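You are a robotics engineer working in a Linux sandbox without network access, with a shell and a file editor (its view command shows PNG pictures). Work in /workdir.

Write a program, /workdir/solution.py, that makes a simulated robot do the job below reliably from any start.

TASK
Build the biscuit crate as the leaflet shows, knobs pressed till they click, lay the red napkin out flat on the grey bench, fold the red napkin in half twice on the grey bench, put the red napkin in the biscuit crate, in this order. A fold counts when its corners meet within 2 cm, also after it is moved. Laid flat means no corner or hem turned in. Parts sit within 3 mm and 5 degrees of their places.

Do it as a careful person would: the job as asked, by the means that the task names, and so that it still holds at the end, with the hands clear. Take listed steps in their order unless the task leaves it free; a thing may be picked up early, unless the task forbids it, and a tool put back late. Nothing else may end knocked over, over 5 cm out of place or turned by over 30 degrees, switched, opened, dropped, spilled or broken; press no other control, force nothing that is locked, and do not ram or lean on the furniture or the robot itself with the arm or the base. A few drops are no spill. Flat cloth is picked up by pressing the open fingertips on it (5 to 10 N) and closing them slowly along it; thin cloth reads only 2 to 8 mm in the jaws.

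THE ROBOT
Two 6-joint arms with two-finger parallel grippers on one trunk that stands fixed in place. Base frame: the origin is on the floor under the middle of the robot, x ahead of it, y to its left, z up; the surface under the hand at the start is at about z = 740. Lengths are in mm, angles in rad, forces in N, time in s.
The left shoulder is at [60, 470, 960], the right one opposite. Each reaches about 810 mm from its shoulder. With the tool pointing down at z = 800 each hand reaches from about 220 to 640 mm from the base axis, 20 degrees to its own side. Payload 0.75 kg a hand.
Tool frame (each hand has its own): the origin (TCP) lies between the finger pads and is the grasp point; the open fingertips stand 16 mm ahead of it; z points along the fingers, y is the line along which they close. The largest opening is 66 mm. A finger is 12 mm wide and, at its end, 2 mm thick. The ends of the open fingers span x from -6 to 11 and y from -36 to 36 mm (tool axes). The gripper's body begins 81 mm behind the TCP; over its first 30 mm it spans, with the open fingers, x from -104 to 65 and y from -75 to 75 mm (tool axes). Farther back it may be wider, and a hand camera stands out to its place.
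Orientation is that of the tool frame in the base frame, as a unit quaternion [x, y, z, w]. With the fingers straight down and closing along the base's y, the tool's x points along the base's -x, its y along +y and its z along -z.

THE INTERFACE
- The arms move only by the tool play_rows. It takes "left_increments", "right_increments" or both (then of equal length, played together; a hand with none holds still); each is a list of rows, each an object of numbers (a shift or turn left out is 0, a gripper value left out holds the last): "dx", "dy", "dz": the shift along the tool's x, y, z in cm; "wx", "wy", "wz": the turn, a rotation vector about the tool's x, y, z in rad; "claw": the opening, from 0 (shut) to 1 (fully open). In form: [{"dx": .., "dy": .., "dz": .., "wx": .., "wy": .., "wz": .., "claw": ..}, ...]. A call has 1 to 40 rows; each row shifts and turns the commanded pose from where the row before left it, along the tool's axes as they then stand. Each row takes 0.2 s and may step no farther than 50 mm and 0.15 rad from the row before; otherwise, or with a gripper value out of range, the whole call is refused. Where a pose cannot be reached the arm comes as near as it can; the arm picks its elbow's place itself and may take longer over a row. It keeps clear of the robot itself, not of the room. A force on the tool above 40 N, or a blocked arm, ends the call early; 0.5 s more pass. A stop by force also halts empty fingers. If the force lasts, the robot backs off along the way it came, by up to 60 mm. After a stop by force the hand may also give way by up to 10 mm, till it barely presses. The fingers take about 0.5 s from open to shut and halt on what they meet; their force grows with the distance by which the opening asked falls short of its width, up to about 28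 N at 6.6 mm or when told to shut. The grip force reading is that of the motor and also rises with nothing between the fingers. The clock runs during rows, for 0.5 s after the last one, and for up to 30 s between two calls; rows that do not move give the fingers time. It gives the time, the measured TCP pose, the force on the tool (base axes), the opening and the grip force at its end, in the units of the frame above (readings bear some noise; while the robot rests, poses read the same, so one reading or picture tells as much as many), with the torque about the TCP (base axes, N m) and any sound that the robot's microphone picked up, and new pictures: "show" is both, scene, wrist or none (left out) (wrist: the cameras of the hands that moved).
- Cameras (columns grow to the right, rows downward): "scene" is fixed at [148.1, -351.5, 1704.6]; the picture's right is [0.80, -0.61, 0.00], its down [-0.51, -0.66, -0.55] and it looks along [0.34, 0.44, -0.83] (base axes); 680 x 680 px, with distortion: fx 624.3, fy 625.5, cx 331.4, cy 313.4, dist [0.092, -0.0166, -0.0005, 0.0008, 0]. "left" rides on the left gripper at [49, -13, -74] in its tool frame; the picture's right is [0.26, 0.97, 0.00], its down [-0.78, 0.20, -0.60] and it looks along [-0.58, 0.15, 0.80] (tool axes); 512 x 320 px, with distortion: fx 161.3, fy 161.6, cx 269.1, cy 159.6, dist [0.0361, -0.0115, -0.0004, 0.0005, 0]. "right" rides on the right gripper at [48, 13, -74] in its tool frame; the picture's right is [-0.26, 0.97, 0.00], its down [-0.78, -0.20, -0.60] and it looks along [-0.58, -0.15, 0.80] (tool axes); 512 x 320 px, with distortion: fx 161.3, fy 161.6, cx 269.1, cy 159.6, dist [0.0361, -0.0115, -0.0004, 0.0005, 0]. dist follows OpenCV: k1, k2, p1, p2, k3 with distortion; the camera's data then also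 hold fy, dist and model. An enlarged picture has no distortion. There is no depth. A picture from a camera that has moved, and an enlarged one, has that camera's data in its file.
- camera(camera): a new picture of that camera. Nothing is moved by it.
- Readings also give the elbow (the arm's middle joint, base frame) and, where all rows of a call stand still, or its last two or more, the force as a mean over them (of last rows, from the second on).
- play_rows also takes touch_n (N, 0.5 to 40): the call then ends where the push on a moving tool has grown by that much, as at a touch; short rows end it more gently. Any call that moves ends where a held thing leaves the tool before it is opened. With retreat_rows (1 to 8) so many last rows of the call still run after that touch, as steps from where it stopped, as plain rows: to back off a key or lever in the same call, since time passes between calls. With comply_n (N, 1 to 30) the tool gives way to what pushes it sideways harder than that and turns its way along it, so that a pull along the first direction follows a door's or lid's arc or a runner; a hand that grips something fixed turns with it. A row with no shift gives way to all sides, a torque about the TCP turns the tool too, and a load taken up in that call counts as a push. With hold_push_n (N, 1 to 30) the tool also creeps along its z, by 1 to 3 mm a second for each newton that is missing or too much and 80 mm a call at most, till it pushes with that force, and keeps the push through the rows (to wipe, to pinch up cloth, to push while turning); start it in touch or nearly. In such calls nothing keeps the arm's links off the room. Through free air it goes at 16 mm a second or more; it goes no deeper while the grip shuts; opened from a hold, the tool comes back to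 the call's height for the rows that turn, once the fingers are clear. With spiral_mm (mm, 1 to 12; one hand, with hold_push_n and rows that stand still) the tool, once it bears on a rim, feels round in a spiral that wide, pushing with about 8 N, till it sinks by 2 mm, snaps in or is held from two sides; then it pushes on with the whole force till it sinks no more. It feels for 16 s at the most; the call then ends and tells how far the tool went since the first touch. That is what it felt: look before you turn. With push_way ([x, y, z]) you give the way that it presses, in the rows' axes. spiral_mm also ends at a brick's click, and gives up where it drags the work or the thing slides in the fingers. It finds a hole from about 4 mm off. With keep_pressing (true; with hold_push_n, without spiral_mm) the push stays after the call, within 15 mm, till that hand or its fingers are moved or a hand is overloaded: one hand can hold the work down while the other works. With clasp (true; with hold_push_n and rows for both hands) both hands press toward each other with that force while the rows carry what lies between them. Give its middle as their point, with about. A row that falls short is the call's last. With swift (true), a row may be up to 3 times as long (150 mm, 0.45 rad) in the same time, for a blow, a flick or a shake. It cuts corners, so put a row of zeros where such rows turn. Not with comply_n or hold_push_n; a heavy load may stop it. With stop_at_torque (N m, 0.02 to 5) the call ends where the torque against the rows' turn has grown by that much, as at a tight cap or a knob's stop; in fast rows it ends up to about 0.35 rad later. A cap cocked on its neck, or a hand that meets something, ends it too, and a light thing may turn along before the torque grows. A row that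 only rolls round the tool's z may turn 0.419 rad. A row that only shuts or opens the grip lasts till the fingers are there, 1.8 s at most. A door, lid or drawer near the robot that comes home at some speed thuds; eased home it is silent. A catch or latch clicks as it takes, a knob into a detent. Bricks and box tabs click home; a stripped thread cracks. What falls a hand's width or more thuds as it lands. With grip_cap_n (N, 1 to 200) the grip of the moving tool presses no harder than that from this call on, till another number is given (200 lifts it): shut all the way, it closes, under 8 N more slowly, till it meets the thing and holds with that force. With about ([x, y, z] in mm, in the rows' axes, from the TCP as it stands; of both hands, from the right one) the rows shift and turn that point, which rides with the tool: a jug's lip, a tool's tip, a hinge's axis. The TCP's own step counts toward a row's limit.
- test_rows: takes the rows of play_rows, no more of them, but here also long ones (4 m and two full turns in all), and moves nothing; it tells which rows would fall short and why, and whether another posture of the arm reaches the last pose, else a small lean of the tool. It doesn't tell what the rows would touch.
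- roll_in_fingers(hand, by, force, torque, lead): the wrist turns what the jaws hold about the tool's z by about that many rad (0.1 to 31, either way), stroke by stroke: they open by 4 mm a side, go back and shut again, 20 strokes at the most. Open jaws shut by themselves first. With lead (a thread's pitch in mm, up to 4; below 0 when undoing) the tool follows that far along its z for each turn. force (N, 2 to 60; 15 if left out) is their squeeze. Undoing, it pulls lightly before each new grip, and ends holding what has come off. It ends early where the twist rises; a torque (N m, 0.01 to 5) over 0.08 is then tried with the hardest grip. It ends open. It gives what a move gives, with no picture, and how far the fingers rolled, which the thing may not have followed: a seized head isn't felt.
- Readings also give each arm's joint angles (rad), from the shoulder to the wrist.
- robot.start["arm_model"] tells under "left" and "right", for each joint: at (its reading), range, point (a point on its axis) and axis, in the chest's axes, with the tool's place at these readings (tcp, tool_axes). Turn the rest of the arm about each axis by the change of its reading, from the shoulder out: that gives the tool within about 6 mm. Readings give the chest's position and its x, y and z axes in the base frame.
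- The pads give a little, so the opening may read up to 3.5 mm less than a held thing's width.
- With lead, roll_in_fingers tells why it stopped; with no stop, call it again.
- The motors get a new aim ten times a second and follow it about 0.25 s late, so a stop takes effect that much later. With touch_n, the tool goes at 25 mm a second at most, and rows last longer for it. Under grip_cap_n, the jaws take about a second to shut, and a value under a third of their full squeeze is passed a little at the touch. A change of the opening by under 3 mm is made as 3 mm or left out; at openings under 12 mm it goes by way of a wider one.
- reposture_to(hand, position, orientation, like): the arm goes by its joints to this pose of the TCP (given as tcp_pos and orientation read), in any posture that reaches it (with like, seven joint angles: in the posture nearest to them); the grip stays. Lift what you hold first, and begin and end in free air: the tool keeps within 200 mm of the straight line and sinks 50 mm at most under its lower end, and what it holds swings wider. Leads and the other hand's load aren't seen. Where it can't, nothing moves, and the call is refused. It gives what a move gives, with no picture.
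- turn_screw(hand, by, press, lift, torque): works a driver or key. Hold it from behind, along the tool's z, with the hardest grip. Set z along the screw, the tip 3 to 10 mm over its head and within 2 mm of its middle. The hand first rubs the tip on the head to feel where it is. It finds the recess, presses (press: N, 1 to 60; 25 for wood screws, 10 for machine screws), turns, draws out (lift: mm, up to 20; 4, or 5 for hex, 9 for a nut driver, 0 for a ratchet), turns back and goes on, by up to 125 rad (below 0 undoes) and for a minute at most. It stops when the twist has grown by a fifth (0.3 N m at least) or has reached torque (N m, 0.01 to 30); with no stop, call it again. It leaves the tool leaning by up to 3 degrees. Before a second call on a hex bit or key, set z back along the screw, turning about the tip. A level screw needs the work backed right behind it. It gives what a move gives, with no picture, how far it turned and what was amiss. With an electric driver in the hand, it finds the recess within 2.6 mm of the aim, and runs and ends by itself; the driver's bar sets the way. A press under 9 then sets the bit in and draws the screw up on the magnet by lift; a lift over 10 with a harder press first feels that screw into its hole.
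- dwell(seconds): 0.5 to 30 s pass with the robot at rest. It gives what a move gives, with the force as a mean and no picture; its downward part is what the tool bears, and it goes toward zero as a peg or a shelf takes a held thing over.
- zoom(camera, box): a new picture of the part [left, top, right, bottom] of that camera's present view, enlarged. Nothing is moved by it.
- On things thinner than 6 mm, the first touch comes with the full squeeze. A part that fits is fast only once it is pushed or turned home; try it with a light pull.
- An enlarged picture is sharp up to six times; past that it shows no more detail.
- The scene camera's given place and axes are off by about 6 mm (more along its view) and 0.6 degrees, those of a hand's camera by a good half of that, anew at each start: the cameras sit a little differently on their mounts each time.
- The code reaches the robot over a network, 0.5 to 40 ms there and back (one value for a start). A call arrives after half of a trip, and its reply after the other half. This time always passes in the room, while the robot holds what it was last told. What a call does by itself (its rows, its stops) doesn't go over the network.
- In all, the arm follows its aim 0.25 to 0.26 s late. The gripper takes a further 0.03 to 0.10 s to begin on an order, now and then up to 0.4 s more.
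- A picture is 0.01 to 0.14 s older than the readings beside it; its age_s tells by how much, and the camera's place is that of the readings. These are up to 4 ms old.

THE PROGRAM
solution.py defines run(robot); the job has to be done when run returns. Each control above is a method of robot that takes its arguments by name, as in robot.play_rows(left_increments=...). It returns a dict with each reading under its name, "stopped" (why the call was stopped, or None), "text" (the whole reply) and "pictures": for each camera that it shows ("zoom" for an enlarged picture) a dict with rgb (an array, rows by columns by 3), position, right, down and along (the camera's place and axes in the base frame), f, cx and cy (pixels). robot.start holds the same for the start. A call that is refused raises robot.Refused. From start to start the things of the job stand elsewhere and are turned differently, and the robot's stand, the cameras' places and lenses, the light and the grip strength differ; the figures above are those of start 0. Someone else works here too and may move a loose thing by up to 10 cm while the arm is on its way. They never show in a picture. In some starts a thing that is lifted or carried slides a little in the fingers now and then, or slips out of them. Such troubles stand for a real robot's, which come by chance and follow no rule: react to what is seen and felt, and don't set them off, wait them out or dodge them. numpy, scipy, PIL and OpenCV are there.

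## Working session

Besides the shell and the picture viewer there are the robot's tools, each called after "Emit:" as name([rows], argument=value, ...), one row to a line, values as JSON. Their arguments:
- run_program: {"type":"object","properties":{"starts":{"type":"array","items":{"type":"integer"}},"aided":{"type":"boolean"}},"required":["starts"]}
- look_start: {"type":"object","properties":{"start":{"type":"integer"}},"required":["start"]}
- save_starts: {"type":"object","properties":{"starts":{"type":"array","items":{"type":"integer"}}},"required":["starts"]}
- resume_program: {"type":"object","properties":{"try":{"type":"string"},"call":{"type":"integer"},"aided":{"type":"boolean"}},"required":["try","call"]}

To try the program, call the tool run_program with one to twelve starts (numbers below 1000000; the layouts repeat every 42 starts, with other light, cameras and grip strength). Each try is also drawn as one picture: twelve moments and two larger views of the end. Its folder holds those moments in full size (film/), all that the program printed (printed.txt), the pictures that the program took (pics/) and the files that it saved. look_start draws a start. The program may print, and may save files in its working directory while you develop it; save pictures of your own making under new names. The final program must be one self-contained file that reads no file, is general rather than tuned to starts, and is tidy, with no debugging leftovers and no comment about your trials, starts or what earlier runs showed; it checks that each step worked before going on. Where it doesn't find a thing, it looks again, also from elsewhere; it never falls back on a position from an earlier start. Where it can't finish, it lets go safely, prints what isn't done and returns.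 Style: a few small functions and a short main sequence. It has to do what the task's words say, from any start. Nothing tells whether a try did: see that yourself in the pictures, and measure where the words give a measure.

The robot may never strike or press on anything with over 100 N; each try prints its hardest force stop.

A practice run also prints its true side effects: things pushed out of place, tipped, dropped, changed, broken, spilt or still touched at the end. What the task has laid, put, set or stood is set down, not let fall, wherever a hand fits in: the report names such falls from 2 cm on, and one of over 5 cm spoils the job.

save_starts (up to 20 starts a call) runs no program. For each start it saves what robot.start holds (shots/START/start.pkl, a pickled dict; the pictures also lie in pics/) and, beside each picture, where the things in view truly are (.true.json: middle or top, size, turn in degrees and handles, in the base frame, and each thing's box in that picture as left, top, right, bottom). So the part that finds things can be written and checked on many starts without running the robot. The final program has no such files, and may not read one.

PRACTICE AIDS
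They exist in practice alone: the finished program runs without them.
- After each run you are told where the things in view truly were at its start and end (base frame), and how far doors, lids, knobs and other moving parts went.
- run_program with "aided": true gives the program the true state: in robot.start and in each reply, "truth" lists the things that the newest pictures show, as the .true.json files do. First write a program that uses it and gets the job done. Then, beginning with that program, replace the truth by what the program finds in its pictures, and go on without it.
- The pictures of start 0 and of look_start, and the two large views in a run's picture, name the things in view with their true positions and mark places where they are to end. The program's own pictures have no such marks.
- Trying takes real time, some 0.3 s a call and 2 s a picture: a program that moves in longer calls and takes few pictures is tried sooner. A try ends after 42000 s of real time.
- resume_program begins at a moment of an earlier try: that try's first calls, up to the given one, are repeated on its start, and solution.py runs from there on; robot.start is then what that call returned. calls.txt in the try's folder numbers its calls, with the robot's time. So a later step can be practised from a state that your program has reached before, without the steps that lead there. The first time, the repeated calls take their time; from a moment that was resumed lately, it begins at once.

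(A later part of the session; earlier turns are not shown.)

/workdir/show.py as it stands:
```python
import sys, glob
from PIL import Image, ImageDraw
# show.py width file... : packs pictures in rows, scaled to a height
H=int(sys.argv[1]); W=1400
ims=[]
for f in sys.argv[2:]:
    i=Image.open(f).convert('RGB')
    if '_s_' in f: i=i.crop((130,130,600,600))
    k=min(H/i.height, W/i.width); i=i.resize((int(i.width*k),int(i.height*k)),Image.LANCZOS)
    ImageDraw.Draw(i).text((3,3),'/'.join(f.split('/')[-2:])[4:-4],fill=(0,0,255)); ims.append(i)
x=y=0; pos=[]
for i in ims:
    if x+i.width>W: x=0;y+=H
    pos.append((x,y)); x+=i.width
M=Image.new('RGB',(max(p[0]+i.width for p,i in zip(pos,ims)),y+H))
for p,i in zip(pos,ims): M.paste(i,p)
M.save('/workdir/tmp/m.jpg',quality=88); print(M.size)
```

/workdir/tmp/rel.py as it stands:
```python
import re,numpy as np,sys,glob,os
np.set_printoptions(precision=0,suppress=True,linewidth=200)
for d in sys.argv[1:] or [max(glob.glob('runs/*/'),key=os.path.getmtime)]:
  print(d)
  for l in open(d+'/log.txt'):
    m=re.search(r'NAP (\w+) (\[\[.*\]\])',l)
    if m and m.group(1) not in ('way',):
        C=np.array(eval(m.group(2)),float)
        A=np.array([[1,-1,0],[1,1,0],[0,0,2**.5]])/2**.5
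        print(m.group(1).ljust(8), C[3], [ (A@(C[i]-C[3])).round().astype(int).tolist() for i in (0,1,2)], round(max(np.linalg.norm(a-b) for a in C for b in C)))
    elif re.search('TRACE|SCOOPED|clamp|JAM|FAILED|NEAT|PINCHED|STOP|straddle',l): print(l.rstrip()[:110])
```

```bash
cd /workdir && for f in d_e d_in d_m d_w d_k; do echo "#### $f"; cat exp/$f.py; done; for n in 123 124 125 126 130 131 133; do head -1 runs/${n}_start13/log.txt | cut -c1-330; python3 tmp/rel.py runs/${n}_start13 | grep -vE "straddle|STOP|clamp|NEAT"; done
```

```text
#### d_e
PEEK[0] = P.get('peek', True)
arm = R
F = lambda: cell.base.T @ frame(FLOOR * Z, turn(Z, P['way']))
route = lambda *stops: {arm: [holding(arm, apply(F(), [along, 0, up]), heading(F()[:, 0])) for along, up in stops]}
corners = laid_corners(cell, 4)
spot = np.array(P['mix']) @ corners
inward = heading(np.array(P['toward']) @ corners - spot)
watch_from(cell, 100)
find_crate(cell)
if P.get('park', 1): park(L)
if not (scoop(cell, {arm: (spot, inward)}, P['depth'], 4) and got_hold(arm)): raise Failed('no hold')
gaps(robot, 'scooped')
now = stance_of(arm)[:3]
glide({arm: [holding(arm, now + along * level(inward) + up * Z, inward) for along, up in P['lift']]}, 10)
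gaps(robot, 'hang')
glide(route(P['route'][0]), 10, 3)
watch_from(cell, 100)
for stop in P['route']:
    glide(route(stop), 8, 1)
    t = nap(robot, 'way', 'left')
    if t: log('TRACE', apply(inv(F()), (arm.pose @ TIPS)[:3, 3]).round(), apply(inv(F()), np.array(t['own_corners']))[[3, 0, 1, 2]].round().astype(int).tolist())
    if PEEK[0]: snap(L, apply(F(), [60, 0, 60]), 'way', 130)
roll_out([arm], heading(F()[:, 0]) + 180, *P.get('roll', (14, 22)), 180)
look = look_in_crate(cell)
gaps(robot, 'in', 4, 'right')
#### d_in
PEEK[0] = True
put_in(cell); log('STOWED')
#### d_m
PEEK[0] = False
arm = R
centre = np.array([455, -110, BENCH + 1])
corners = laid_corners(cell, 4)
by = centre - corners.mean(0)
spot = corners[0] + 42 * unit(corners.mean(0) - corners[0]) + 3 * Z
slide({arm: [holding(arm, spot + k * by, 50 + 90 * arm.inner) for k in np.linspace(0, 1, 5)]})
checkpoint(cell, 'slid')
for test in P['tests']:
    P.update(test)
    corners = laid_corners(cell, 4)
    C, M = corners[1], corners[3]
    u = unit(C - M); inward = heading(u)
    if not scoop(cell, {arm: (M, inward)}, P['depth'], 4): raise Failed('no scoop')
    gaps(cell.robot, 'scooped')
    now = stance_of(arm)[:3]
    glide({arm: [holding(arm, now + a * u + up * Z, inward) for a, up in ((25, 60), (100, 170), (110, 240))]}, 12, 3)
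    F = frame(centre - Z, turn(Z, -45))
    route = lambda *stops: {arm: [holding(arm, apply(F, [a, 0, up]), -45) for a, up in stops]}
    def tell(tag):
        t = nap(cell.robot, tag)
        log('TRACE', apply(inv(F), (arm.pose @ TIPS)[:3, 3]).round(), apply(inv(F), np.array(t['own_corners']))[[3, 0, 1, 2]].round().astype(int).tolist())
    glide(route((115, 250), (115, 215)), 10, 3); tell('hang')
    for stop in P['route']:
        glide(route(stop), 8, 1); tell('way')
    roll_out([arm], 135, 4, 24, 120)
    gaps(cell.robot, 'out')
#### d_w
PEEK[0] = True
arm = R
centre = np.array([440, -90, BENCH + 1])
for test in P['tests']:
    P.update(test)
    corners = laid_corners(cell, 4)
    C, M = corners[1], corners[3]
    u = unit(M - C); inward = heading(u)
    _, stance, arm.inner = footing(cell, arm, C + P['s'] * u, inward + 90, 66, [P['inner']])
    swing_over(arm, posed(stance), HOVER)
    glide({arm: [moved(stance, 70 * Z)]}, 20, 2, OPENING)
    look = look_with(cell, arm, C, 60)
    C2 = look.trued(corners)[1]; log('corner', C, C2, stance)
    stance = moved(stance, C2 - C)
    come_near({arm: stance}, 66); touch({arm: stance}); bear([arm], 6)
    peek([arm], 'a', 45)
    for width in np.arange(60, 10, -6):
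        set_jaws([arm], width)
        if width in (36, 12): peek([arm], 'b', 45)
    clamp([arm], 2)
    gaps(cell.robot, 'shut')
    lift_off([arm], 24, grip_cap_n=14); log('SCOOPED', arm.width, arm.squeeze); peek([arm], 'up', 45)
    gaps(cell.robot, 'scooped')
    now = stance_of(arm)[:3]; pin = C2 + P['s'] * u; Lh = 231 - P['s']
    lean = lambda k: tipped(u, -k * P['pitch'])
    glide({arm: [holding(arm, now + a * u + up * Z, inward + 90, lean(k)) for a, up, k in ((25, 60, 0.4), (100, 170, 1), (110, 250, 1))]}, 12, 3)
    gaps(cell.robot, 'hang')
    L.swing(next(T for T in [aimed(L, stance_of(arm)[:3] - 100 * Z, d, b, e) for d, b, e in ((380, 90, 20), (420, 100, 25), (420, 115, 30), (400, 125, 40))] if L.posture(T) is not None)); L.grip(OPENING, 1); snap(L, stance_of(arm)[:3] - 90 * Z, 'side', 130); park(L)
    end = pin + centre - corners.mean(0) - Z
    route = lambda *stops: {arm: [holding(arm, end + a * Lh * u + (8 + up * Lh) * Z, inward + 90, lean(min(1, 1.5 * up))) for a, up in stops]}
    glide(route((1.1, 1.2), (1.1, 1.05)), 10, 3)
    glide(route((0.85, 0.9), (0.5, 0.6), (0.25, 0.3), (0.1, 0.08), (0, 0)), 8, 2)
    gaps(cell.robot, 'laid'); peek([arm], 'laid', 90)
    for width in (14, 30, 50, 66): set_jaws([arm], width)
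    lift_off([arm], 30); back_off([arm])
    gaps(cell.robot, 'out')
    look_over(cell, R, centre, 150, 3)
#### d_k
PEEK[0] = True
arm = R
GRIPS[4] = P.get('grip', 3.0)
F = lambda: cell.base.T @ frame(FLOOR * Z, turn(Z, 135))
route = lambda *stops: {arm: [holding(arm, apply(F(), [along, 0, up]), heading(F()[:, 0])) for along, up in stops]}
corners = laid_corners(cell, 4)
inward = heading(corners[3] - corners[1])
if not (scoop(cell, {arm: (corners[1], inward)}, P['depth'], 4, {arm: 1}, {arm: [0]}) and got_hold(arm)): raise Failed('no hold')
gaps(robot, 'scooped')
now = stance_of(arm)[:3]
glide({arm: [holding(arm, now + along * level(inward) + up * Z, inward) for along, up in ((25, 60), (110, 180), (120, 290))]}, 14)
gaps(robot, 'hang')
k = P['depth'] - 50
glide(route((60, 325), (85, 220 - k)), 14, 3)
glide(route((85, 190 - k), (50, 140), (5, 88), (-36 + k, 46), (-56 + k, P.get('high', 22))), 8, 2)
gaps(robot, 'laid', cam='right')
peek([arm], 'laid', 70)
roll_out([arm], heading(F()[:, 0]) + 180, *P.get('roll', (8, 44)), 180)
look = look_in_crate(cell)
gaps(robot, 'in', 4, 'right')
snap(arm, apply(F(), [-85, 0, 0]), 'c', 45)
if P.get('pat'):
    C = np.array(nap(robot, 'x', 'right')['own_corners'], float)
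    tip = apply(inv(F()), C[2]); log('tip', tip)
    at = lambda along, up: holding(arm, apply(F(), [tip[0] + along, tip[1], up]), heading(F()[:, 0]))
    swing_over(arm, posed(at(40, 3)), BENCH + 180)
    glide({arm: [at(40, 40)]}, 14, 0, 0)
    come_near({arm: at(40, 3)}, 0)
    glide({arm: [at(40, 8), at(4, 7)]}, 4, 1)
    gaps(robot, 'wiped', cam='right')
    touch({arm: at(4, 3)})
    bear([arm], 8)
    gaps(robot, 'pressed', cam='right')
    lift_off([arm], 40)
    gaps(robot, 'patted', cam='right')
    come_near({arm: at(20, 3)}, 0)
    touch({arm: at(20, 3)})
    bear([arm], 12)
    lift_off([arm], 40)
    gaps(robot, 'patted', cam='right')
    back_off([arm], 180)
    look = look_in_crate(cell)
   0 #0 PARAMS {'from': '117_start13/twice811.pkl', 'call': 811, 'do': 'd_m.py', 'oracle': 60, 'tests': [{'depth': 44, 'drag': 20, 'pin': 10}, {'depth': 44, 'drag': 20}, {'depth': 44, 'drag': 0}]}
runs/123_start13
laid4    [608. -66. 741.] [[1, -3, 1], [4, 4, 0], [-4, 6, 7]] 12
laid4    [ 527. -169.  741.] [[3, -1, 1], [4, 5, 0], [-5, 5, 6]] 11
1127 #841   SCOOPED 44 [3.0] [3.0] [9.5]
scooped  [ 530. -153.  741.] [[3, -1, 1], [3, 6, 0], [-4, 5, 6]] 10
hang     [ 453. -107.  807.] [[21, 1, 6], [19, 6, 5], [37, 11, 16]] 42
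hang     [ 547. -166.  769.] [[28, 1, 5], [23, 5, 5], [44, 10, 16]] 48
laid     [ 483. -147.  741.] [[55, 16, 0], [55, 14, 0], [52, 6, 15]] 57
out      [ 484. -147.  741.] [[55, 16, 0], [56, 13, 0], [53, 6, 16]] 57
laid4    [ 484. -147.  741.] [[55, 16, 0], [56, 13, 0], [53, 6, 16]] 57
1186 #879   SCOOPED 44 [4.3] [2.3] [30.2]
scooped  [ 483. -141.  741.] [[57, 16, 0], [57, 14, 0], [52, 8, 15]] 59
hang     [ 474. -110.  838.] [[42, 20, -12], [35, 23, -1], [59, 21, 9]] 63
hang     [ 547. -159.  791.] [[45, 21, -12], [36, 26, 0], [61, 24, 10]] 66
laid     [ 487. -137.  741.] [[57, 11, 1], [47, 24, 0], [43, 11, 7]] 58
out      [ 488. -138.  741.] [[57, 13, 1], [47, 25, 0], [45, 12, 7]] 58
laid4    [ 488. -138.  741.] [[57, 13, 1], [47, 25, 0], [45, 12, 7]] 58
1242 #915   SCOOPED 44 [3.6] [2.3] [29.8]
scooped  [ 487. -136.  741.] [[56, 12, 1], [47, 25, 0], [46, 12, 7]] 57
hang     [ 473. -112.  833.] [[33, 30, -16], [21, 31, -9], [39, 36, -3]] 53
hang     [ 553. -159.  800.] [[33, 31, -17], [21, 30, -9], [39, 36, -3]] 53
laid     [ 486. -129.  741.] [[59, 23, 2], [47, 33, 0], [54, 22, 6]] 63
out      [ 486. -129.  741.] [[59, 23, 2], [47, 33, 0], [54, 22, 6]] 63
   0 #0 PARAMS {'from': '117_start13/twice811.pkl', 'call': 811, 'do': 'd_m.py', 'oracle': 70, 'tests': [{'depth': 44, 'pin': 10, 'route': [[115, 204], [85, 191], [55, 178], [10, 140], [-40, 85], [-80, 30], [-96, 13]]}, {}]}
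runs/124_start13
laid4    [608. -66. 741.] [[1, -3, 1], [4, 4, 0], [-4, 6, 7]] 12
laid4    [ 528. -170.  741.] [[2, -1, 1], [4, 5, 0], [-5, 5, 6]] 10
1125 #839   SCOOPED 44 [4.3] [3.0] [4.2]
scooped  [ 528. -154.  741.] [[3, -1, 1], [4, 5, 0], [-2, 5, 6]] 9
hang     [ 523. -173.  760.] [[7, 7, 2], [11, 10, 0], [21, -6, 5]] 22
1135 #843 TRACE [116.  -2. 213.] [[93, 4, 20], [100, 11, 22], [104, 13, 20], [113, -3, 25]]
1136 #845 TRACE [116.  -2. 203.] [[93, -3, 10], [100, 4, 11], [105, 6, 8], [117, -8, 15]]
1138 #847 TRACE [ 85.   0. 192.] [[57, -1, 1], [66, 7, 1], [80, 6, 1], [94, -4, 5]]
1139 #849 TRACE [ 55.  -1. 178.] [[28, -12, 1], [65, 8, 1], [64, -3, 1], [86, -8, 1]]
1142 #851 TRACE [  9.  -2. 139.] [[14, -20, 1], [62, 11, 1], [61, 1, 1], [83, -8, 5]]
1144 #853 TRACE [-41.  -2.  86.] [[14, -17, 1], [64, 11, 1], [61, 1, 1], [82, -8, 5]]
1148 #855 TRACE [-80.  -4.  27.] [[13, -16, 1], [64, 11, 1], [61, 1, 1], [83, -10, 3]]
1149 #857 TRACE [-95.   2.  16.] [[8, -11, 1], [59, 16, 1], [56, 6, 1], [78, -6, 3]]
out      [ 453. -121.  741.] [[51, 27, 0], [47, 16, 0], [70, 5, 2]] 70
laid4    [ 453. -121.  741.] [[51, 27, 0], [47, 16, 0], [70, 5, 2]] 70
1179 #875   SCOOPED 44 [3.3] [3.3] [0.6]
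scooped  [ 453. -117.  741.] [[48, 31, 0], [46, 21, 0], [67, 8, 4]] 68
hang     [ 530. -144.  829.] [[34, 20, -23], [28, 14, -25], [47, 4, -36]] 60
1189 #879 TRACE [116.   1. 215.] [[77, 29, 89], [111, 49, 66], [105, 43, 64], [124, 33, 53]]
1190 #881 TRACE [115.  -1. 203.] [[78, 21, 76], [107, 41, 51], [103, 35, 50], [121, 26, 40]]
1192 #883 TRACE [ 85.   0. 190.] [[53, 23, 61], [84, 42, 38], [78, 36, 37], [93, 28, 27]]
1193 #885 TRACE [ 55.   1. 178.] [[20, 17, 47], [47, 37, 24], [43, 30, 22], [58, 23, 12]]
1196 #887 TRACE [ 10.  -2. 137.] [[-35, 10, 2], [7, 34, 1], [8, 23, 1], [38, 20, 1]]
1199 #889 TRACE [-40.  -1.  84.] [[-40, -1, 1], [7, 31, 1], [7, 23, 1], [38, 20, 3]]
1201 #891 TRACE [-81.  -2.  29.] [[-40, -1, 1], [8, 32, 1], [7, 23, 1], [39, 21, 4]]
1203 #893 TRACE [-97.   2.  15.] [[-45, -2, 1], [0, 34, 1], [0, 25, 1], [33, 23, 3]]
out      [422. -80. 741.] [[45, 36, 0], [45, 28, 0], [78, 26, 2]] 83
   0 #0 PARAMS {'from': '124_start13/slid824.pkl', 'call': 824, 'do': 'd_in.py', 'oracle': 70, 'm': 3, 'pin': 10, 'route': [[130, 240], [50, 195], [10, 160], [-20, 130], [-48, 100], [-80, 35], [-96, 13]]}
runs/125_start13
laid4    [ 528. -170.  741.] [[2, -1, 1], [4, 5, 0], [-5, 5, 6]] 10
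1127 #842   SCOOPED 44 [3.6] [3.3] [3.8]
scooped  [ 528. -162.  741.] [[2, -2, 1], [3, 4, 0], [-3, 4, 6]] 9
hang     [ 486. -112.  837.] [[20, 4, -1], [21, 17, 11], [42, 8, 21]] 48
hang     [ 529. -282.  797.] [[-7, 17, -3], [-20, 28, 7], [-10, 45, 16]] 49
1143 #852 TRACE [217.  -2. 251.] [[191, -22, 49], [208, -14, 46], [218, -1, 56], [236, -10, 65]]
1146 #855 TRACE [132.  -1. 238.] [[163, -18, 42], [174, -10, 41], [172, 4, 49], [179, 3, 57]]
1149 #858 TRACE [ 52.   0. 196.] [[172, -17, 57], [186, -14, 65], [185, -2, 75], [184, -1, 79]]
1151 #861 TRACE [ 11.   1. 158.] [[29, -23, 3], [43, -10, 3], [38, 8, 3], [38, 8, 6]]
1153 #864 TRACE [-18.  -1. 129.] [[28, -24, 3], [43, -10, 3], [38, 8, 3], [37, 9, 4]]
1155 #867 TRACE [-46.  -1. 100.] [[28, -24, 3], [43, -10, 3], [38, 8, 3], [37, 7, 4]]
1158 #870 TRACE [-78.  -0.  35.] [[28, -24, 3], [43, -10, 3], [38, 8, 3], [36, 8, 7]]
1160 #873 TRACE [-92.  -3.  14.] [[28, -23, 3], [40, -8, 3], [35, 9, 3], [34, 9, 7]]
in       [ 410. -394.  751.] [[-15, 13, 0], [-32, 9, 0], [-32, 8, 4]] 33
   0 #0 PARAMS {'from': '124_start13/slid824.pkl', 'call': 824, 'do': 'd_in.py', 'oracle': 70, 'm': 3, 'pin': 10, 'route': [[130, 240], [60, 190], [25, 130], [5, 90], [-20, 60], [-55, 35], [-88, 14]]}
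runs/126_start13
laid4    [ 528. -170.  741.] [[2, -1, 1], [4, 5, 0], [-5, 5, 6]] 10
1127 #842   SCOOPED 44 [4.0] [3.6] [4.7]
scooped  [ 532. -158.  741.] [[3, -1, 1], [3, 6, 0], [-4, 5, 6]] 10
hang     [ 456. -110.  834.] [[17, 10, -2], [17, 10, 4], [37, 7, 12]] 39
hang     [ 524. -300.  802.] [[-16, 25, -5], [-13, 29, 1], [-14, 54, 12]] 57
1141 #851 TRACE [216.  -3. 255.] [[175, -31, 54], [200, -15, 49], [204, -17, 55], [228, -15, 66]]
1144 #854 TRACE [129.   2. 242.] [[164, -20, 52], [178, -3, 47], [177, 1, 51], [183, -9, 62]]
1147 #857 TRACE [ 59.  -0. 192.] [[177, -19, 56], [193, -3, 53], [190, 3, 55], [191, -6, 63]]
1150 #860 TRACE [ 24.   1. 132.] [[178, -23, 67], [195, -9, 67], [192, -3, 68], [191, -11, 77]]
1152 #863 TRACE [ 4.  0. 92.] [[130, -23, 3], [137, -6, 16], [138, 1, 15], [135, 4, 14]]
1154 #866 TRACE [-21.  -1.  63.] [[129, -24, 3], [137, -7, 14], [138, 1, 14], [135, 2, 13]]
1156 #869 TRACE [-54.  -2.  38.] [[116, -22, 3], [124, -4, 4], [124, 2, 4], [118, 0, 9]]
1158 #872 TRACE [-87.  -2.  16.] [[91, -18, 3], [97, 0, 4], [96, 6, 4], [90, 3, 9]]
in       [ 453. -348.  751.] [[-18, 7, 1], [-24, 7, 0], [-21, 0, 6]] 25
   0 #0 PARAMS {'from': '124_start13/slid824.pkl', 'call': 824, 'do': 'd_e.py', 'oracle': 70, 'pin': 10, 'way': 0, 'mix': [0, 0, 0.5, 0.5], 'toward': [0.5, 0.5, 0, 0], 'depth': 40, 'lift': [[20, 60], [70, 140], [70, 200]], 'route': [[190, 205], [110, 190], [50, 150], [10, 105], [-20, 65], [-48, 35], [-70, 14]]}
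runs/130_start13
laid4    [ 528. -170.  741.] [[2, -1, 1], [4, 5, 0], [-5, 5, 6]] 10
1135 #847   SCOOPED 40 [3.0] [2.6] [30.0]
scooped  [ 529. -166.  741.] [[3, -1, 0], [4, 6, 0], [-2, 4, 5]] 9
hang     [ 494. -126.  817.] [[35, 25, 43], [47, 21, 46], [57, 16, 62]] 85
1152 #855 TRACE [189.  -2. 202.] [[173, 50, 55], [187, 88, 95], [203, 93, 99], [216, 93, 115]]
1155 #858 TRACE [110.  -0. 189.] [[115, 50, 42], [105, 86, 80], [124, 92, 84], [135, 92, 99]]
1158 #861 TRACE [ 51.   1. 151.] [[125, 49, 42], [111, 87, 60], [113, 88, 59], [121, 89, 76]]
1160 #864 TRACE [  9.   0. 105.] [[65, 52, 3], [38, 90, 3], [40, 90, 4], [53, 89, 18]]
1162 #867 TRACE [-19.  -1.  66.] [[65, 52, 3], [37, 89, 3], [42, 90, 4], [45, 89, 6]]
1164 #870 TRACE [-47.  -0.  37.] [[65, 52, 3], [36, 89, 3], [41, 90, 4], [45, 89, 5]]
1166 #873 TRACE [-68.   1.  17.] [[60, 50, 3], [33, 88, 3], [38, 89, 4], [39, 86, 6]]
in       [ 427. -348.  751.] [[-45, 11, 0], [-41, 16, 0], [-39, 12, 3]] 47
   0 #0 PARAMS {'from': '124_start13/slid824.pkl', 'call': 824, 'do': 'd_k.py', 'oracle': 70, 'pin': 10, 'depth': 50}
runs/131_start13
laid4    [ 528. -170.  741.] [[2, -1, 1], [4, 5, 0], [-5, 5, 6]] 10
1129 #844   SCOOPED 50 [3.3] [3.0] [26.0]
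scooped  [ 487. -147.  768.] [[1, 4, 12], [0, 6, 3], [0, 8, 22]] 24
hang     [ 390.  -83. 1057.] [[-1, -1, 12], [-1, 4, 5], [-4, 1, 23]] 23
laid     [ 401. -449.  774.] [[0, 4, 12], [0, 6, 3], [-2, 9, 21]] 23
in       [ 427. -470.  754.] [[3, 1, 1], [3, 7, -3], [-2, 4, 15]] 19
   0 #0 PARAMS {'from': '124_start13/slid824.pkl', 'call': 824, 'do': 'd_k.py', 'oracle': 70, 'pin': 10, 'depth': 56, 'pat': 1}
runs/133_start13
laid4    [ 528. -170.  741.] [[2, -1, 1], [4, 5, 0], [-5, 5, 6]] 10
1130 #844   SCOOPED 56 [3.3] [3.0] [29.9]
scooped  [ 483. -144.  767.] [[0, 4, 0], [0, 6, 7], [-4, 30, 28]] 41
hang     [ 385.  -80. 1059.] [[-1, 4, 1], [-1, 4, 8], [-10, 21, 34]] 41
laid     [ 397. -444.  774.] [[1, 4, 0], [1, 5, 7], [2, 30, 27]] 41
in       [ 424. -464.  751.] [[8, 4, 0], [4, 7, 0], [11, 15, 14]] 23
x        [ 424. -464.  751.] [[8, 4, 0], [4, 7, 0], [11, 15, 14]] 23
wiped    [ 425. -465.  751.] [[7, 4, 0], [8, 14, 0], [12, 13, 2]] 18
pressed  [ 426. -464.  750.] [[8, 4, 0], [10, 14, 0], [13, 13, 0]] 18
patted   [ 426. -464.  751.] [[8, 4, 0], [9, 15, 0], [13, 13, 4]] 18
patted   [ 428. -464.  751.] [[8, 4, 0], [8, 14, 0], [12, 12, 4]] 17
```

```bash
cd /workdir && cat exp/d_sc.py; for n in 112 113 114 116; do head -1 runs/${n}_start13/log.txt | cut -c1-260; grep -vE "plan|edges|PARAMS|TRUTH" runs/${n}_start13/log.txt | cut -c1-150 | tail -22; done; ls runs/135_start13 | tr '\n' ' '; sed -n 770,815p runs/135_start13/calls.txt | cut -c1-110
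```

```text
PEEK[0] = False
def attempt(tag, along=None, depth=30, press=6, drift=0.5, keep=0.22, lean=0.3, side=26, extra=0.0, pics=(24, 16, 8), spare=14, cell=cell, L=L, R=R):
    corners = find_napkin(cell, (450, 0), 290).box()
    if corners[0, 0] < 274: turn_strip(cell, corners); corners = find_napkin(cell, (450, 0), 290).box()
    gaps(cell.robot, 'before ' + tag)
    inward = heading(corners[1:3].mean(0) - corners.mean(0)); arm = R
    point = corners[0] + side * unit(corners[3] - corners[0]); opening = min(depth + spare, OPENING)
    if along: point, inward = corners[0] + along * level(inward), inward + 90
    def plan(p, inners):
        _, st, arm.inner = footing(cell, arm, p + (depth + 1 - opening / 2) * level(inward), inward, opening, inners, [lean, -lean] if along else [lean]); return st
    st = plan(point, (1,))
    swing_over(arm, posed(st), HOVER); glide({arm: [moved(st, 55 * Z)]}, 20, 2, OPENING)
    st = plan(look_with(cell, arm, point, 60).edge(point, inward), [arm.inner])
    P['extra'] = 0.7; rise = straddle({arm: st}, opening, 2)[arm]
    start = tilted(arm, stance_of(arm), -rise / opening); rise += extra
    if extra: touch({arm: tilted(arm, start, rise / opening)}); start[2] = stance_of(arm)[2]
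    if press != 6 or extra: bear([arm], press); start[2] = stance_of(arm)[2]
    trim = arm.trim
    pose = lambda w: posed(moved(tilted(arm, start, rise / max(w, keep * opening)), (opening - w) * drift * arm.inner * level(start[5] + 90)))
    def shot(name, pic=True):
        if pic: snap(arm, stance_of(arm)[:3] + 2 * Z, tag + name, 28)
        log('    ', tag, name, arm.width, arm.squeeze, 'tips', tip_height(arm, -1) - BENCH, tip_height(arm, 1) - BENCH, arm.force, 'inner at', apply(arm.pose @ TIPS, arm.inner * (arm.width / 2 + 1) * Y)[:2])
    w = opening; shot('open', False)
    for stop in pics:
        widths = np.linspace(w, stop, max(int((w - stop) / 4), 1) + 1)[1:]; w = stop
        for _ in range(3):
            arm.trim = trim
            if play({arm: [pose(v) for v in widths]}, widths, False, grip_cap_n=200): break
            widths = np.r_[widths[widths < arm.width - 2][:-1], stop]
        shot('w%d' % stop)
    set_jaws([arm], GRIPS[2]); shot('shut', False)
    arm.trim = np.zeros(6); glide({arm: [moved(stance_of(arm), 8 * Z), moved(stance_of(arm), 12 * level(inward) + 24 * Z)]}, 5, grip_cap_n=8); shot('up'); gaps(cell.robot, 'UP ' + tag)
    glide({arm: [moved(stance_of(arm), -14 * level(inward) - 12 * Z)]}, 6); roll_out([arm], inward + 180, 10, 36)
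attempt('a', extra=-1.1, press=14)
attempt('b', extra=-0.8, press=14, lean=0)
attempt('c', extra=-0.8, press=10, depth=38, pics=(32, 20, 8))
attempt('d', extra=-0.8, press=10, side=42)
find_napkin(cell, (450, 0), 290); gaps(cell.robot, 'end')
   0 #0 PARAMS {'from': '101_start13/once725.pkl', 'call': 743, 'do': 'd_sc.py'}
1007 #771      a shut 2.60 0.10 tips 2.87 3.38 [-4.5 -4.2 17.8]
1009 #773      a up 2.30 0.10 tips 23.75 24.22 [ 0.8  1.3 -6.6]
1009 #774    NAP UP a [[601, -81, 742], [299, -81, 780], [282, -85, 741], [601, -78, 741]] 0.50 780.00
1009 #774       gaps UP a [304, 319, 3, 43, 305, 319]
1016 #780    NAP before b [[601, -81, 742], [279, -83, 757], [278, -85, 741], [601, -78, 741]] 0.50 757.00
1016 #780       gaps before b [322, 323, 3, 16, 322, 323]
1033 #789   straddle [1.8 2.  0.1 2.7]
1035 #791      b open 45.20 0.10 tips 1.93 4.41 [ 2.1  0.3 17.9]
1036 #793      b w34 36.00 5.40 tips 1.71 3.65 [-6.3 -4.  31.1]
1037 #794    STOP play_rows stopped in row 2 (right hand): the force on the tool passed its limit at 48 N (the readings are from after the stop); the 
1039 #796      b w26 25.40 4.70 tips 1.65 3.63 [-8.5 -4.6 31. ]
1040 #797    STOP play_rows stopped in row 2 (right hand): the force on the tool passed its limit at 57 N (the readings are from after the stop); the 
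1041 #799      b w18 17.20 3.60 tips 1.72 3.68 [-9.8 -3.  26.3]
1042 #800    STOP play_rows stopped in row 2 (right hand): the force on the tool passed its limit at 52 N (the readings are from after the stop); the 
1043 #801    STOP play_rows stopped in row 1 (right hand): the force on the tool passed its limit at 64 N (the readings are from after the stop); the 
1043 #802      b w10 6.30 7.40 tips 2.79 4.36 [-4.4 -4.1  1.5]
1046 #804      b shut 4.30 14.90 tips 3.56 4.71 [-2.2 -1.5  1.9]
1048 #805    STOP play_rows stopped in row 6 (right hand): the held thing left the tool; the commanded pose is now the measured one
1049 #807      b up 1.70 29.90 tips 22.60 23.28 [ 3.3  7.1 -6.7]
1049 #808    NAP UP b [[584, -94, 741], [277, -78, 784], [266, -91, 741], [594, -81, 741]] 0.51 784.00
1049 #808       gaps UP b [310, 318, 16, 46, 320, 328]
1051 #809 FAILED the right arm cannot reach [237. -58. 778.]
   0 #0 PARAMS {'from': '101_start13/once725.pkl', 'call': 743, 'do': 'd_sc.py'}
1069 #816      c w38 38.00 3.10 tips 1.68 3.44 [-14.  -13.4  21. ]
1070 #817    STOP play_rows stopped in row 2 (right hand): the held thing left the tool; the commanded pose is now the measured one
1071 #819      c w26 24.80 8.90 tips 1.59 3.27 [-15.  -14.1  29. ]
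1072 #820    STOP play_rows stopped in row 2 (right hand): the force on the tool passed its limit at 54 N (the readings are from after the stop); the 
1073 #822      c w12 11.60 0.00 tips 2.25 3.26 [-8.3 -4.9 19. ]
1074 #824      c shut 2.30 29.70 tips 2.92 3.25 [-7.7 -7.1 18.8]
1076 #825    STOP play_rows stopped in row 4 (right hand): the held thing left the tool; the commanded pose is now the measured one
1078 #827      c up 2.60 2.30 tips 27.48 27.84 [-0.5  1.  -6.6]
1078 #828    NAP UP c [[587, -86, 742], [328, -76, 790], [326, -83, 779], [586, -83, 741]] 0.45 806.00
1078 #828       gaps UP c [264, 264, 3, 13, 263, 263]
1085 #834    NAP before f [[587, -86, 742], [286, -85, 759], [280, -88, 741], [586, -83, 741]] 0.49 772.00
1085 #834       gaps before f [301, 307, 3, 19, 301, 306]
1102 #843   straddle [ 2.   1.2 -0.1  1.8]
1104 #845      f w38 38.00 0.00 tips 1.95 3.08 [-7.2 -7.9 14.1]
1106 #847      f w26 25.70 0.00 tips 1.92 3.00 [-7.  -9.1 14.4]
1108 #849      f w12 10.20 13.30 tips 2.46 3.05 [-5.9 -8.5 14.7]
1109 #851      f shut 8.90 25.50 tips 2.51 3.03 [-6.3 -7.9 14.2]
1111 #853      f up 10.90 9.70 tips 30.73 31.35 [-1.7  0.4 -6.1]
1111 #854    NAP UP f [[588, -85, 742], [321, -52, 787], [323, -44, 774], [587, -83, 741]] 0.46 799.00
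1111 #854       gaps UP f [273, 270, 2, 15, 272, 269]
1118 #860    NAP end [[588, -85, 742], [279, -90, 745], [289, -83, 742], [587, -83, 741]] 0.50 760.00
1118 #860       gaps end [309, 299, 2, 13, 308, 298]
   0 #0 PARAMS {'from': '101_start13/once725.pkl', 'call': 743, 'do': 'd_sc.py'}
1035 #782      b open 44.20 0.70 tips -0.04 1.70 [-5.8 -4.3 14.5] inner at [384.2 -43.6]
1036 #784      b w24 23.80 5.70 tips 0.11 1.60 [-13.4 -17.8  21.9] inner at [385.5 -50.6]
1038 #786      b w14 12.90 4.60 tips 0.24 1.78 [ 3.1  0.4 17.9] inner at [388.6 -46.5]
1039 #787    STOP play_rows stopped in row 1 (right hand): the held thing left the tool; the commanded pose is now the measured one
1039 #787    jaws stopped 2.30 [2.3]
1040 #789      b shut 2.30 1.60 tips 0.98 1.47 [ 7.6  6.6 18.5] inner at [388.5 -49.8]
1042 #791      b up 2.00 1.30 tips 20.71 21.13 [-0.7 -1.6 -6.1] inner at [383.5 -38.1]
1042 #792    NAP UP b [[603, -77, 742], [328, -91, 757], [300, -101, 741], [609, -70, 741]] 0.48 783.00
1042 #792       gaps UP b [276, 304, 9, 34, 282, 311]
1047 #796    NAP before c [[605, -77, 742], [313, -96, 751], [297, -101, 741], [610, -69, 741]] 0.49 761.00
1047 #796       gaps before c [293, 309, 9, 20, 298, 315]
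1063 #805   straddle [ 1.8  1.7 -0.   2.4]
1067 #807      c open 44.20 1.50 tips 1.86 3.32 [-3.6 -3.1 17.6] inner at [446.3 -40.6]
1069 #809      c w24 23.40 4.70 tips 1.77 3.20 [-4.6 -5.3 15.9] inner at [447.2 -43. ]
1070 #810    STOP play_rows stopped in row 2 (right hand): the held thing left the tool; the commanded pose is now the measured one
1071 #812      c w14 13.20 0.30 tips 1.97 3.22 [ -5.1 -10.2  12.7] inner at [447.8 -42.9]
1073 #814      c shut 2.30 30.30 tips 2.73 3.10 [-3.7 -7.5 11.8] inner at [446.9 -46.1]
1076 #816      c up 3.00 2.00 tips 24.57 24.96 [-0.9 -1.8  0.4] inner at [444.3 -35.1]
1076 #817    NAP UP c [[578, -85, 741], [329, -114, 751], [319, -122, 741], [583, -78, 741]] 0.44 785.00
1076 #817       gaps UP c [251, 262, 9, 16, 257, 268]
1081 #821    NAP before d [[589, -84, 742], [325, -115, 752], [318, -122, 741], [593, -77, 741]] 0.46 770.00
1081 #821       gaps before d [266, 274, 8, 15, 271, 279]
   0 #0 PARAMS {'from': '101_start13/once725.pkl', 'call': 743, 'do': 'd_sc.py'}
1081 #818    STOP play_rows stopped in row 3 (right hand): the held thing left the tool; the commanded pose is now the measured one
1082 #820      c w20 19.80 0.10 tips 1.96 4.12 [-0.2 -0.2 15.5] inner at [329.4 -52.8]
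1084 #821    STOP play_rows stopped in row 3 (right hand): the held thing left the tool; the commanded pose is now the measured one
1086 #823      c w8 7.60 0.00 tips 2.02 3.64 [-4.5 -1.7 19.9] inner at [325. -52.]
1087 #824      c shut 2.60 22.80 tips 2.47 3.26 [-3.9  0.3 20. ] inner at [323.  -51.9]
1089 #826      c up 2.60 22.50 tips 22.45 23.20 [-1.2 -0.3 -6.2] inner at [336.5 -55.3]
1089 #827    NAP UP c [[601, -81, 742], [326, -60, 804], [325, -73, 783], [603, -76, 741]] 0.45 804.00
1089 #827       gaps UP c [283, 279, 5, 25, 285, 281]
1096 #833    NAP before d [[601, -81, 742], [279, -83, 770], [283, -84, 757], [603, -76, 741]] 0.48 770.00
1096 #833       gaps before d [323, 318, 5, 14, 325, 320]
1113 #842   straddle [ 1.9  1.5 -0.2  1.9]
1118 #844      d open 44.60 1.20 tips 1.58 2.99 [-2.9 -7.  21.4] inner at [318.  -38.2]
1120 #846      d w24 23.80 5.70 tips 1.87 3.21 [-7.8 -9.7 22.1] inner at [314.  -38.4]
1121 #847    STOP play_rows stopped in row 2 (right hand): the held thing left the tool; the commanded pose is now the measured one
1122 #849      d w16 15.50 3.90 tips 1.86 3.35 [-3.9 -4.8 22.9] inner at [316.8 -37.3]
1123 #851      d w8 7.30 1.50 tips 1.78 3.03 [-1.5 -0.1 24.3] inner at [314.4 -36.5]
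1125 #852      d shut 2.30 29.60 tips 2.42 3.03 [-2.8 -0.7 18.1] inner at [312.5 -35.9]
1127 #854      d up 2.00 30.10 tips 22.49 23.04 [-0.9  0.  -6.9] inner at [324.5 -40. ]
1127 #855    NAP UP d [[584, -91, 741], [305, -83, 774], [296, -89, 780], [601, -75, 741]] 0.44 795.00
1127 #855       gaps UP d [281, 291, 23, 12, 298, 308]
1134 #861    NAP end [[584, -91, 741], [260, -83, 749], [268, -98, 742], [601, -75, 741]] 0.48 772.00
1134 #861       gaps end [324, 316, 23, 18, 341, 334]
calls.txt film film.png flat726.pkl log.txt once758.pkl p0754_downl.jpg p0755_downr.jpg p0792_gl.jpg p0793_gr.jpg p0797_upl.jpg p0798_upr.jpg p0802_apexl.jpg p0803_apexr.jpg p0806_downl.jpg p0807_downr.jpg p0837_gr.jpg p0841_upr.jpg p0854_laidr.jpg pics printed.txt solution.py twice810.pkl v0704_look.jpg v0704_look.pkl v0725_look.jpg v0725_look.pkl v0761_look.jpg v0761_look.pkl v0776_look.jpg v0776_look.pkl v0781_look.jpg v0781_look.pkl v0782_look.jpg v0782_look.pkl v0813_look.jpg v0813_look.pkl v0824_look.jpg v0824_look.pkl v0828_look.jpg v0828_look.pkl v0844_look.jpg v0844_look.pkl v0861_look.jpg v0861_look.pkl v0872_look.jpg v0872_look.pkl 770 1024.8 s play_rows
771 1025.5 s play_rows
772 1027.2 s play_rows
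773 1028.4 s play_rows
774 1030.3 s reposture_to
775 1032.7 s reposture_to
776 1032.7 s zoom
777 1032.8 s camera
778 1035.2 s reposture_to
779 1037.7 s reposture_to
780 1039.3 s play_rows
781 1039.3 s zoom
782 1039.4 s zoom
783 1041.0 s play_rows
784 1042.0 s dwell
785 1043.0 s dwell
786 1045.5 s play_rows
787 1048.9 s play_rows
788 1052.0 s play_rows
789 1053.6 s play_rows
790 1056.5 s play_rows
791 1057.8 s play_rows
792 1057.8 s zoom
793 1057.8 s zoom
794 1059.3 s play_rows
795 1061.1 s play_rows
796 1062.6 s play_rows
797 1062.6 s zoom
798 1062.7 s zoom
799 1062.7 s camera
800 1067.5 s play_rows
801 1067.5 s camera
802 1067.5 s zoom
803 1067.5 s zoom
804 1072.1 s play_rows
805 1072.2 s camera
806 1072.2 s zoom
807 1072.2 s zoom
808 1074.0 s play_rows
809 1075.6 s play_rows
810 1075.6 s camera
811 1078.0 s reposture_to
812 1080.4 s reposture_to
813 1080.4 s zoom
814 1080.5 s camera
815 1082.8 s reposture_to
```

```bash
cd /workdir && python3 show.py 330 runs/135_start13/p079[2378]* runs/135_start13/p080[2367]* runs/135_start13/v0813*.jpg runs/135_start13/p0837* runs/135_start13/p0841* runs/135_start13/p0854*
```

```text
(1386, 1980)
```

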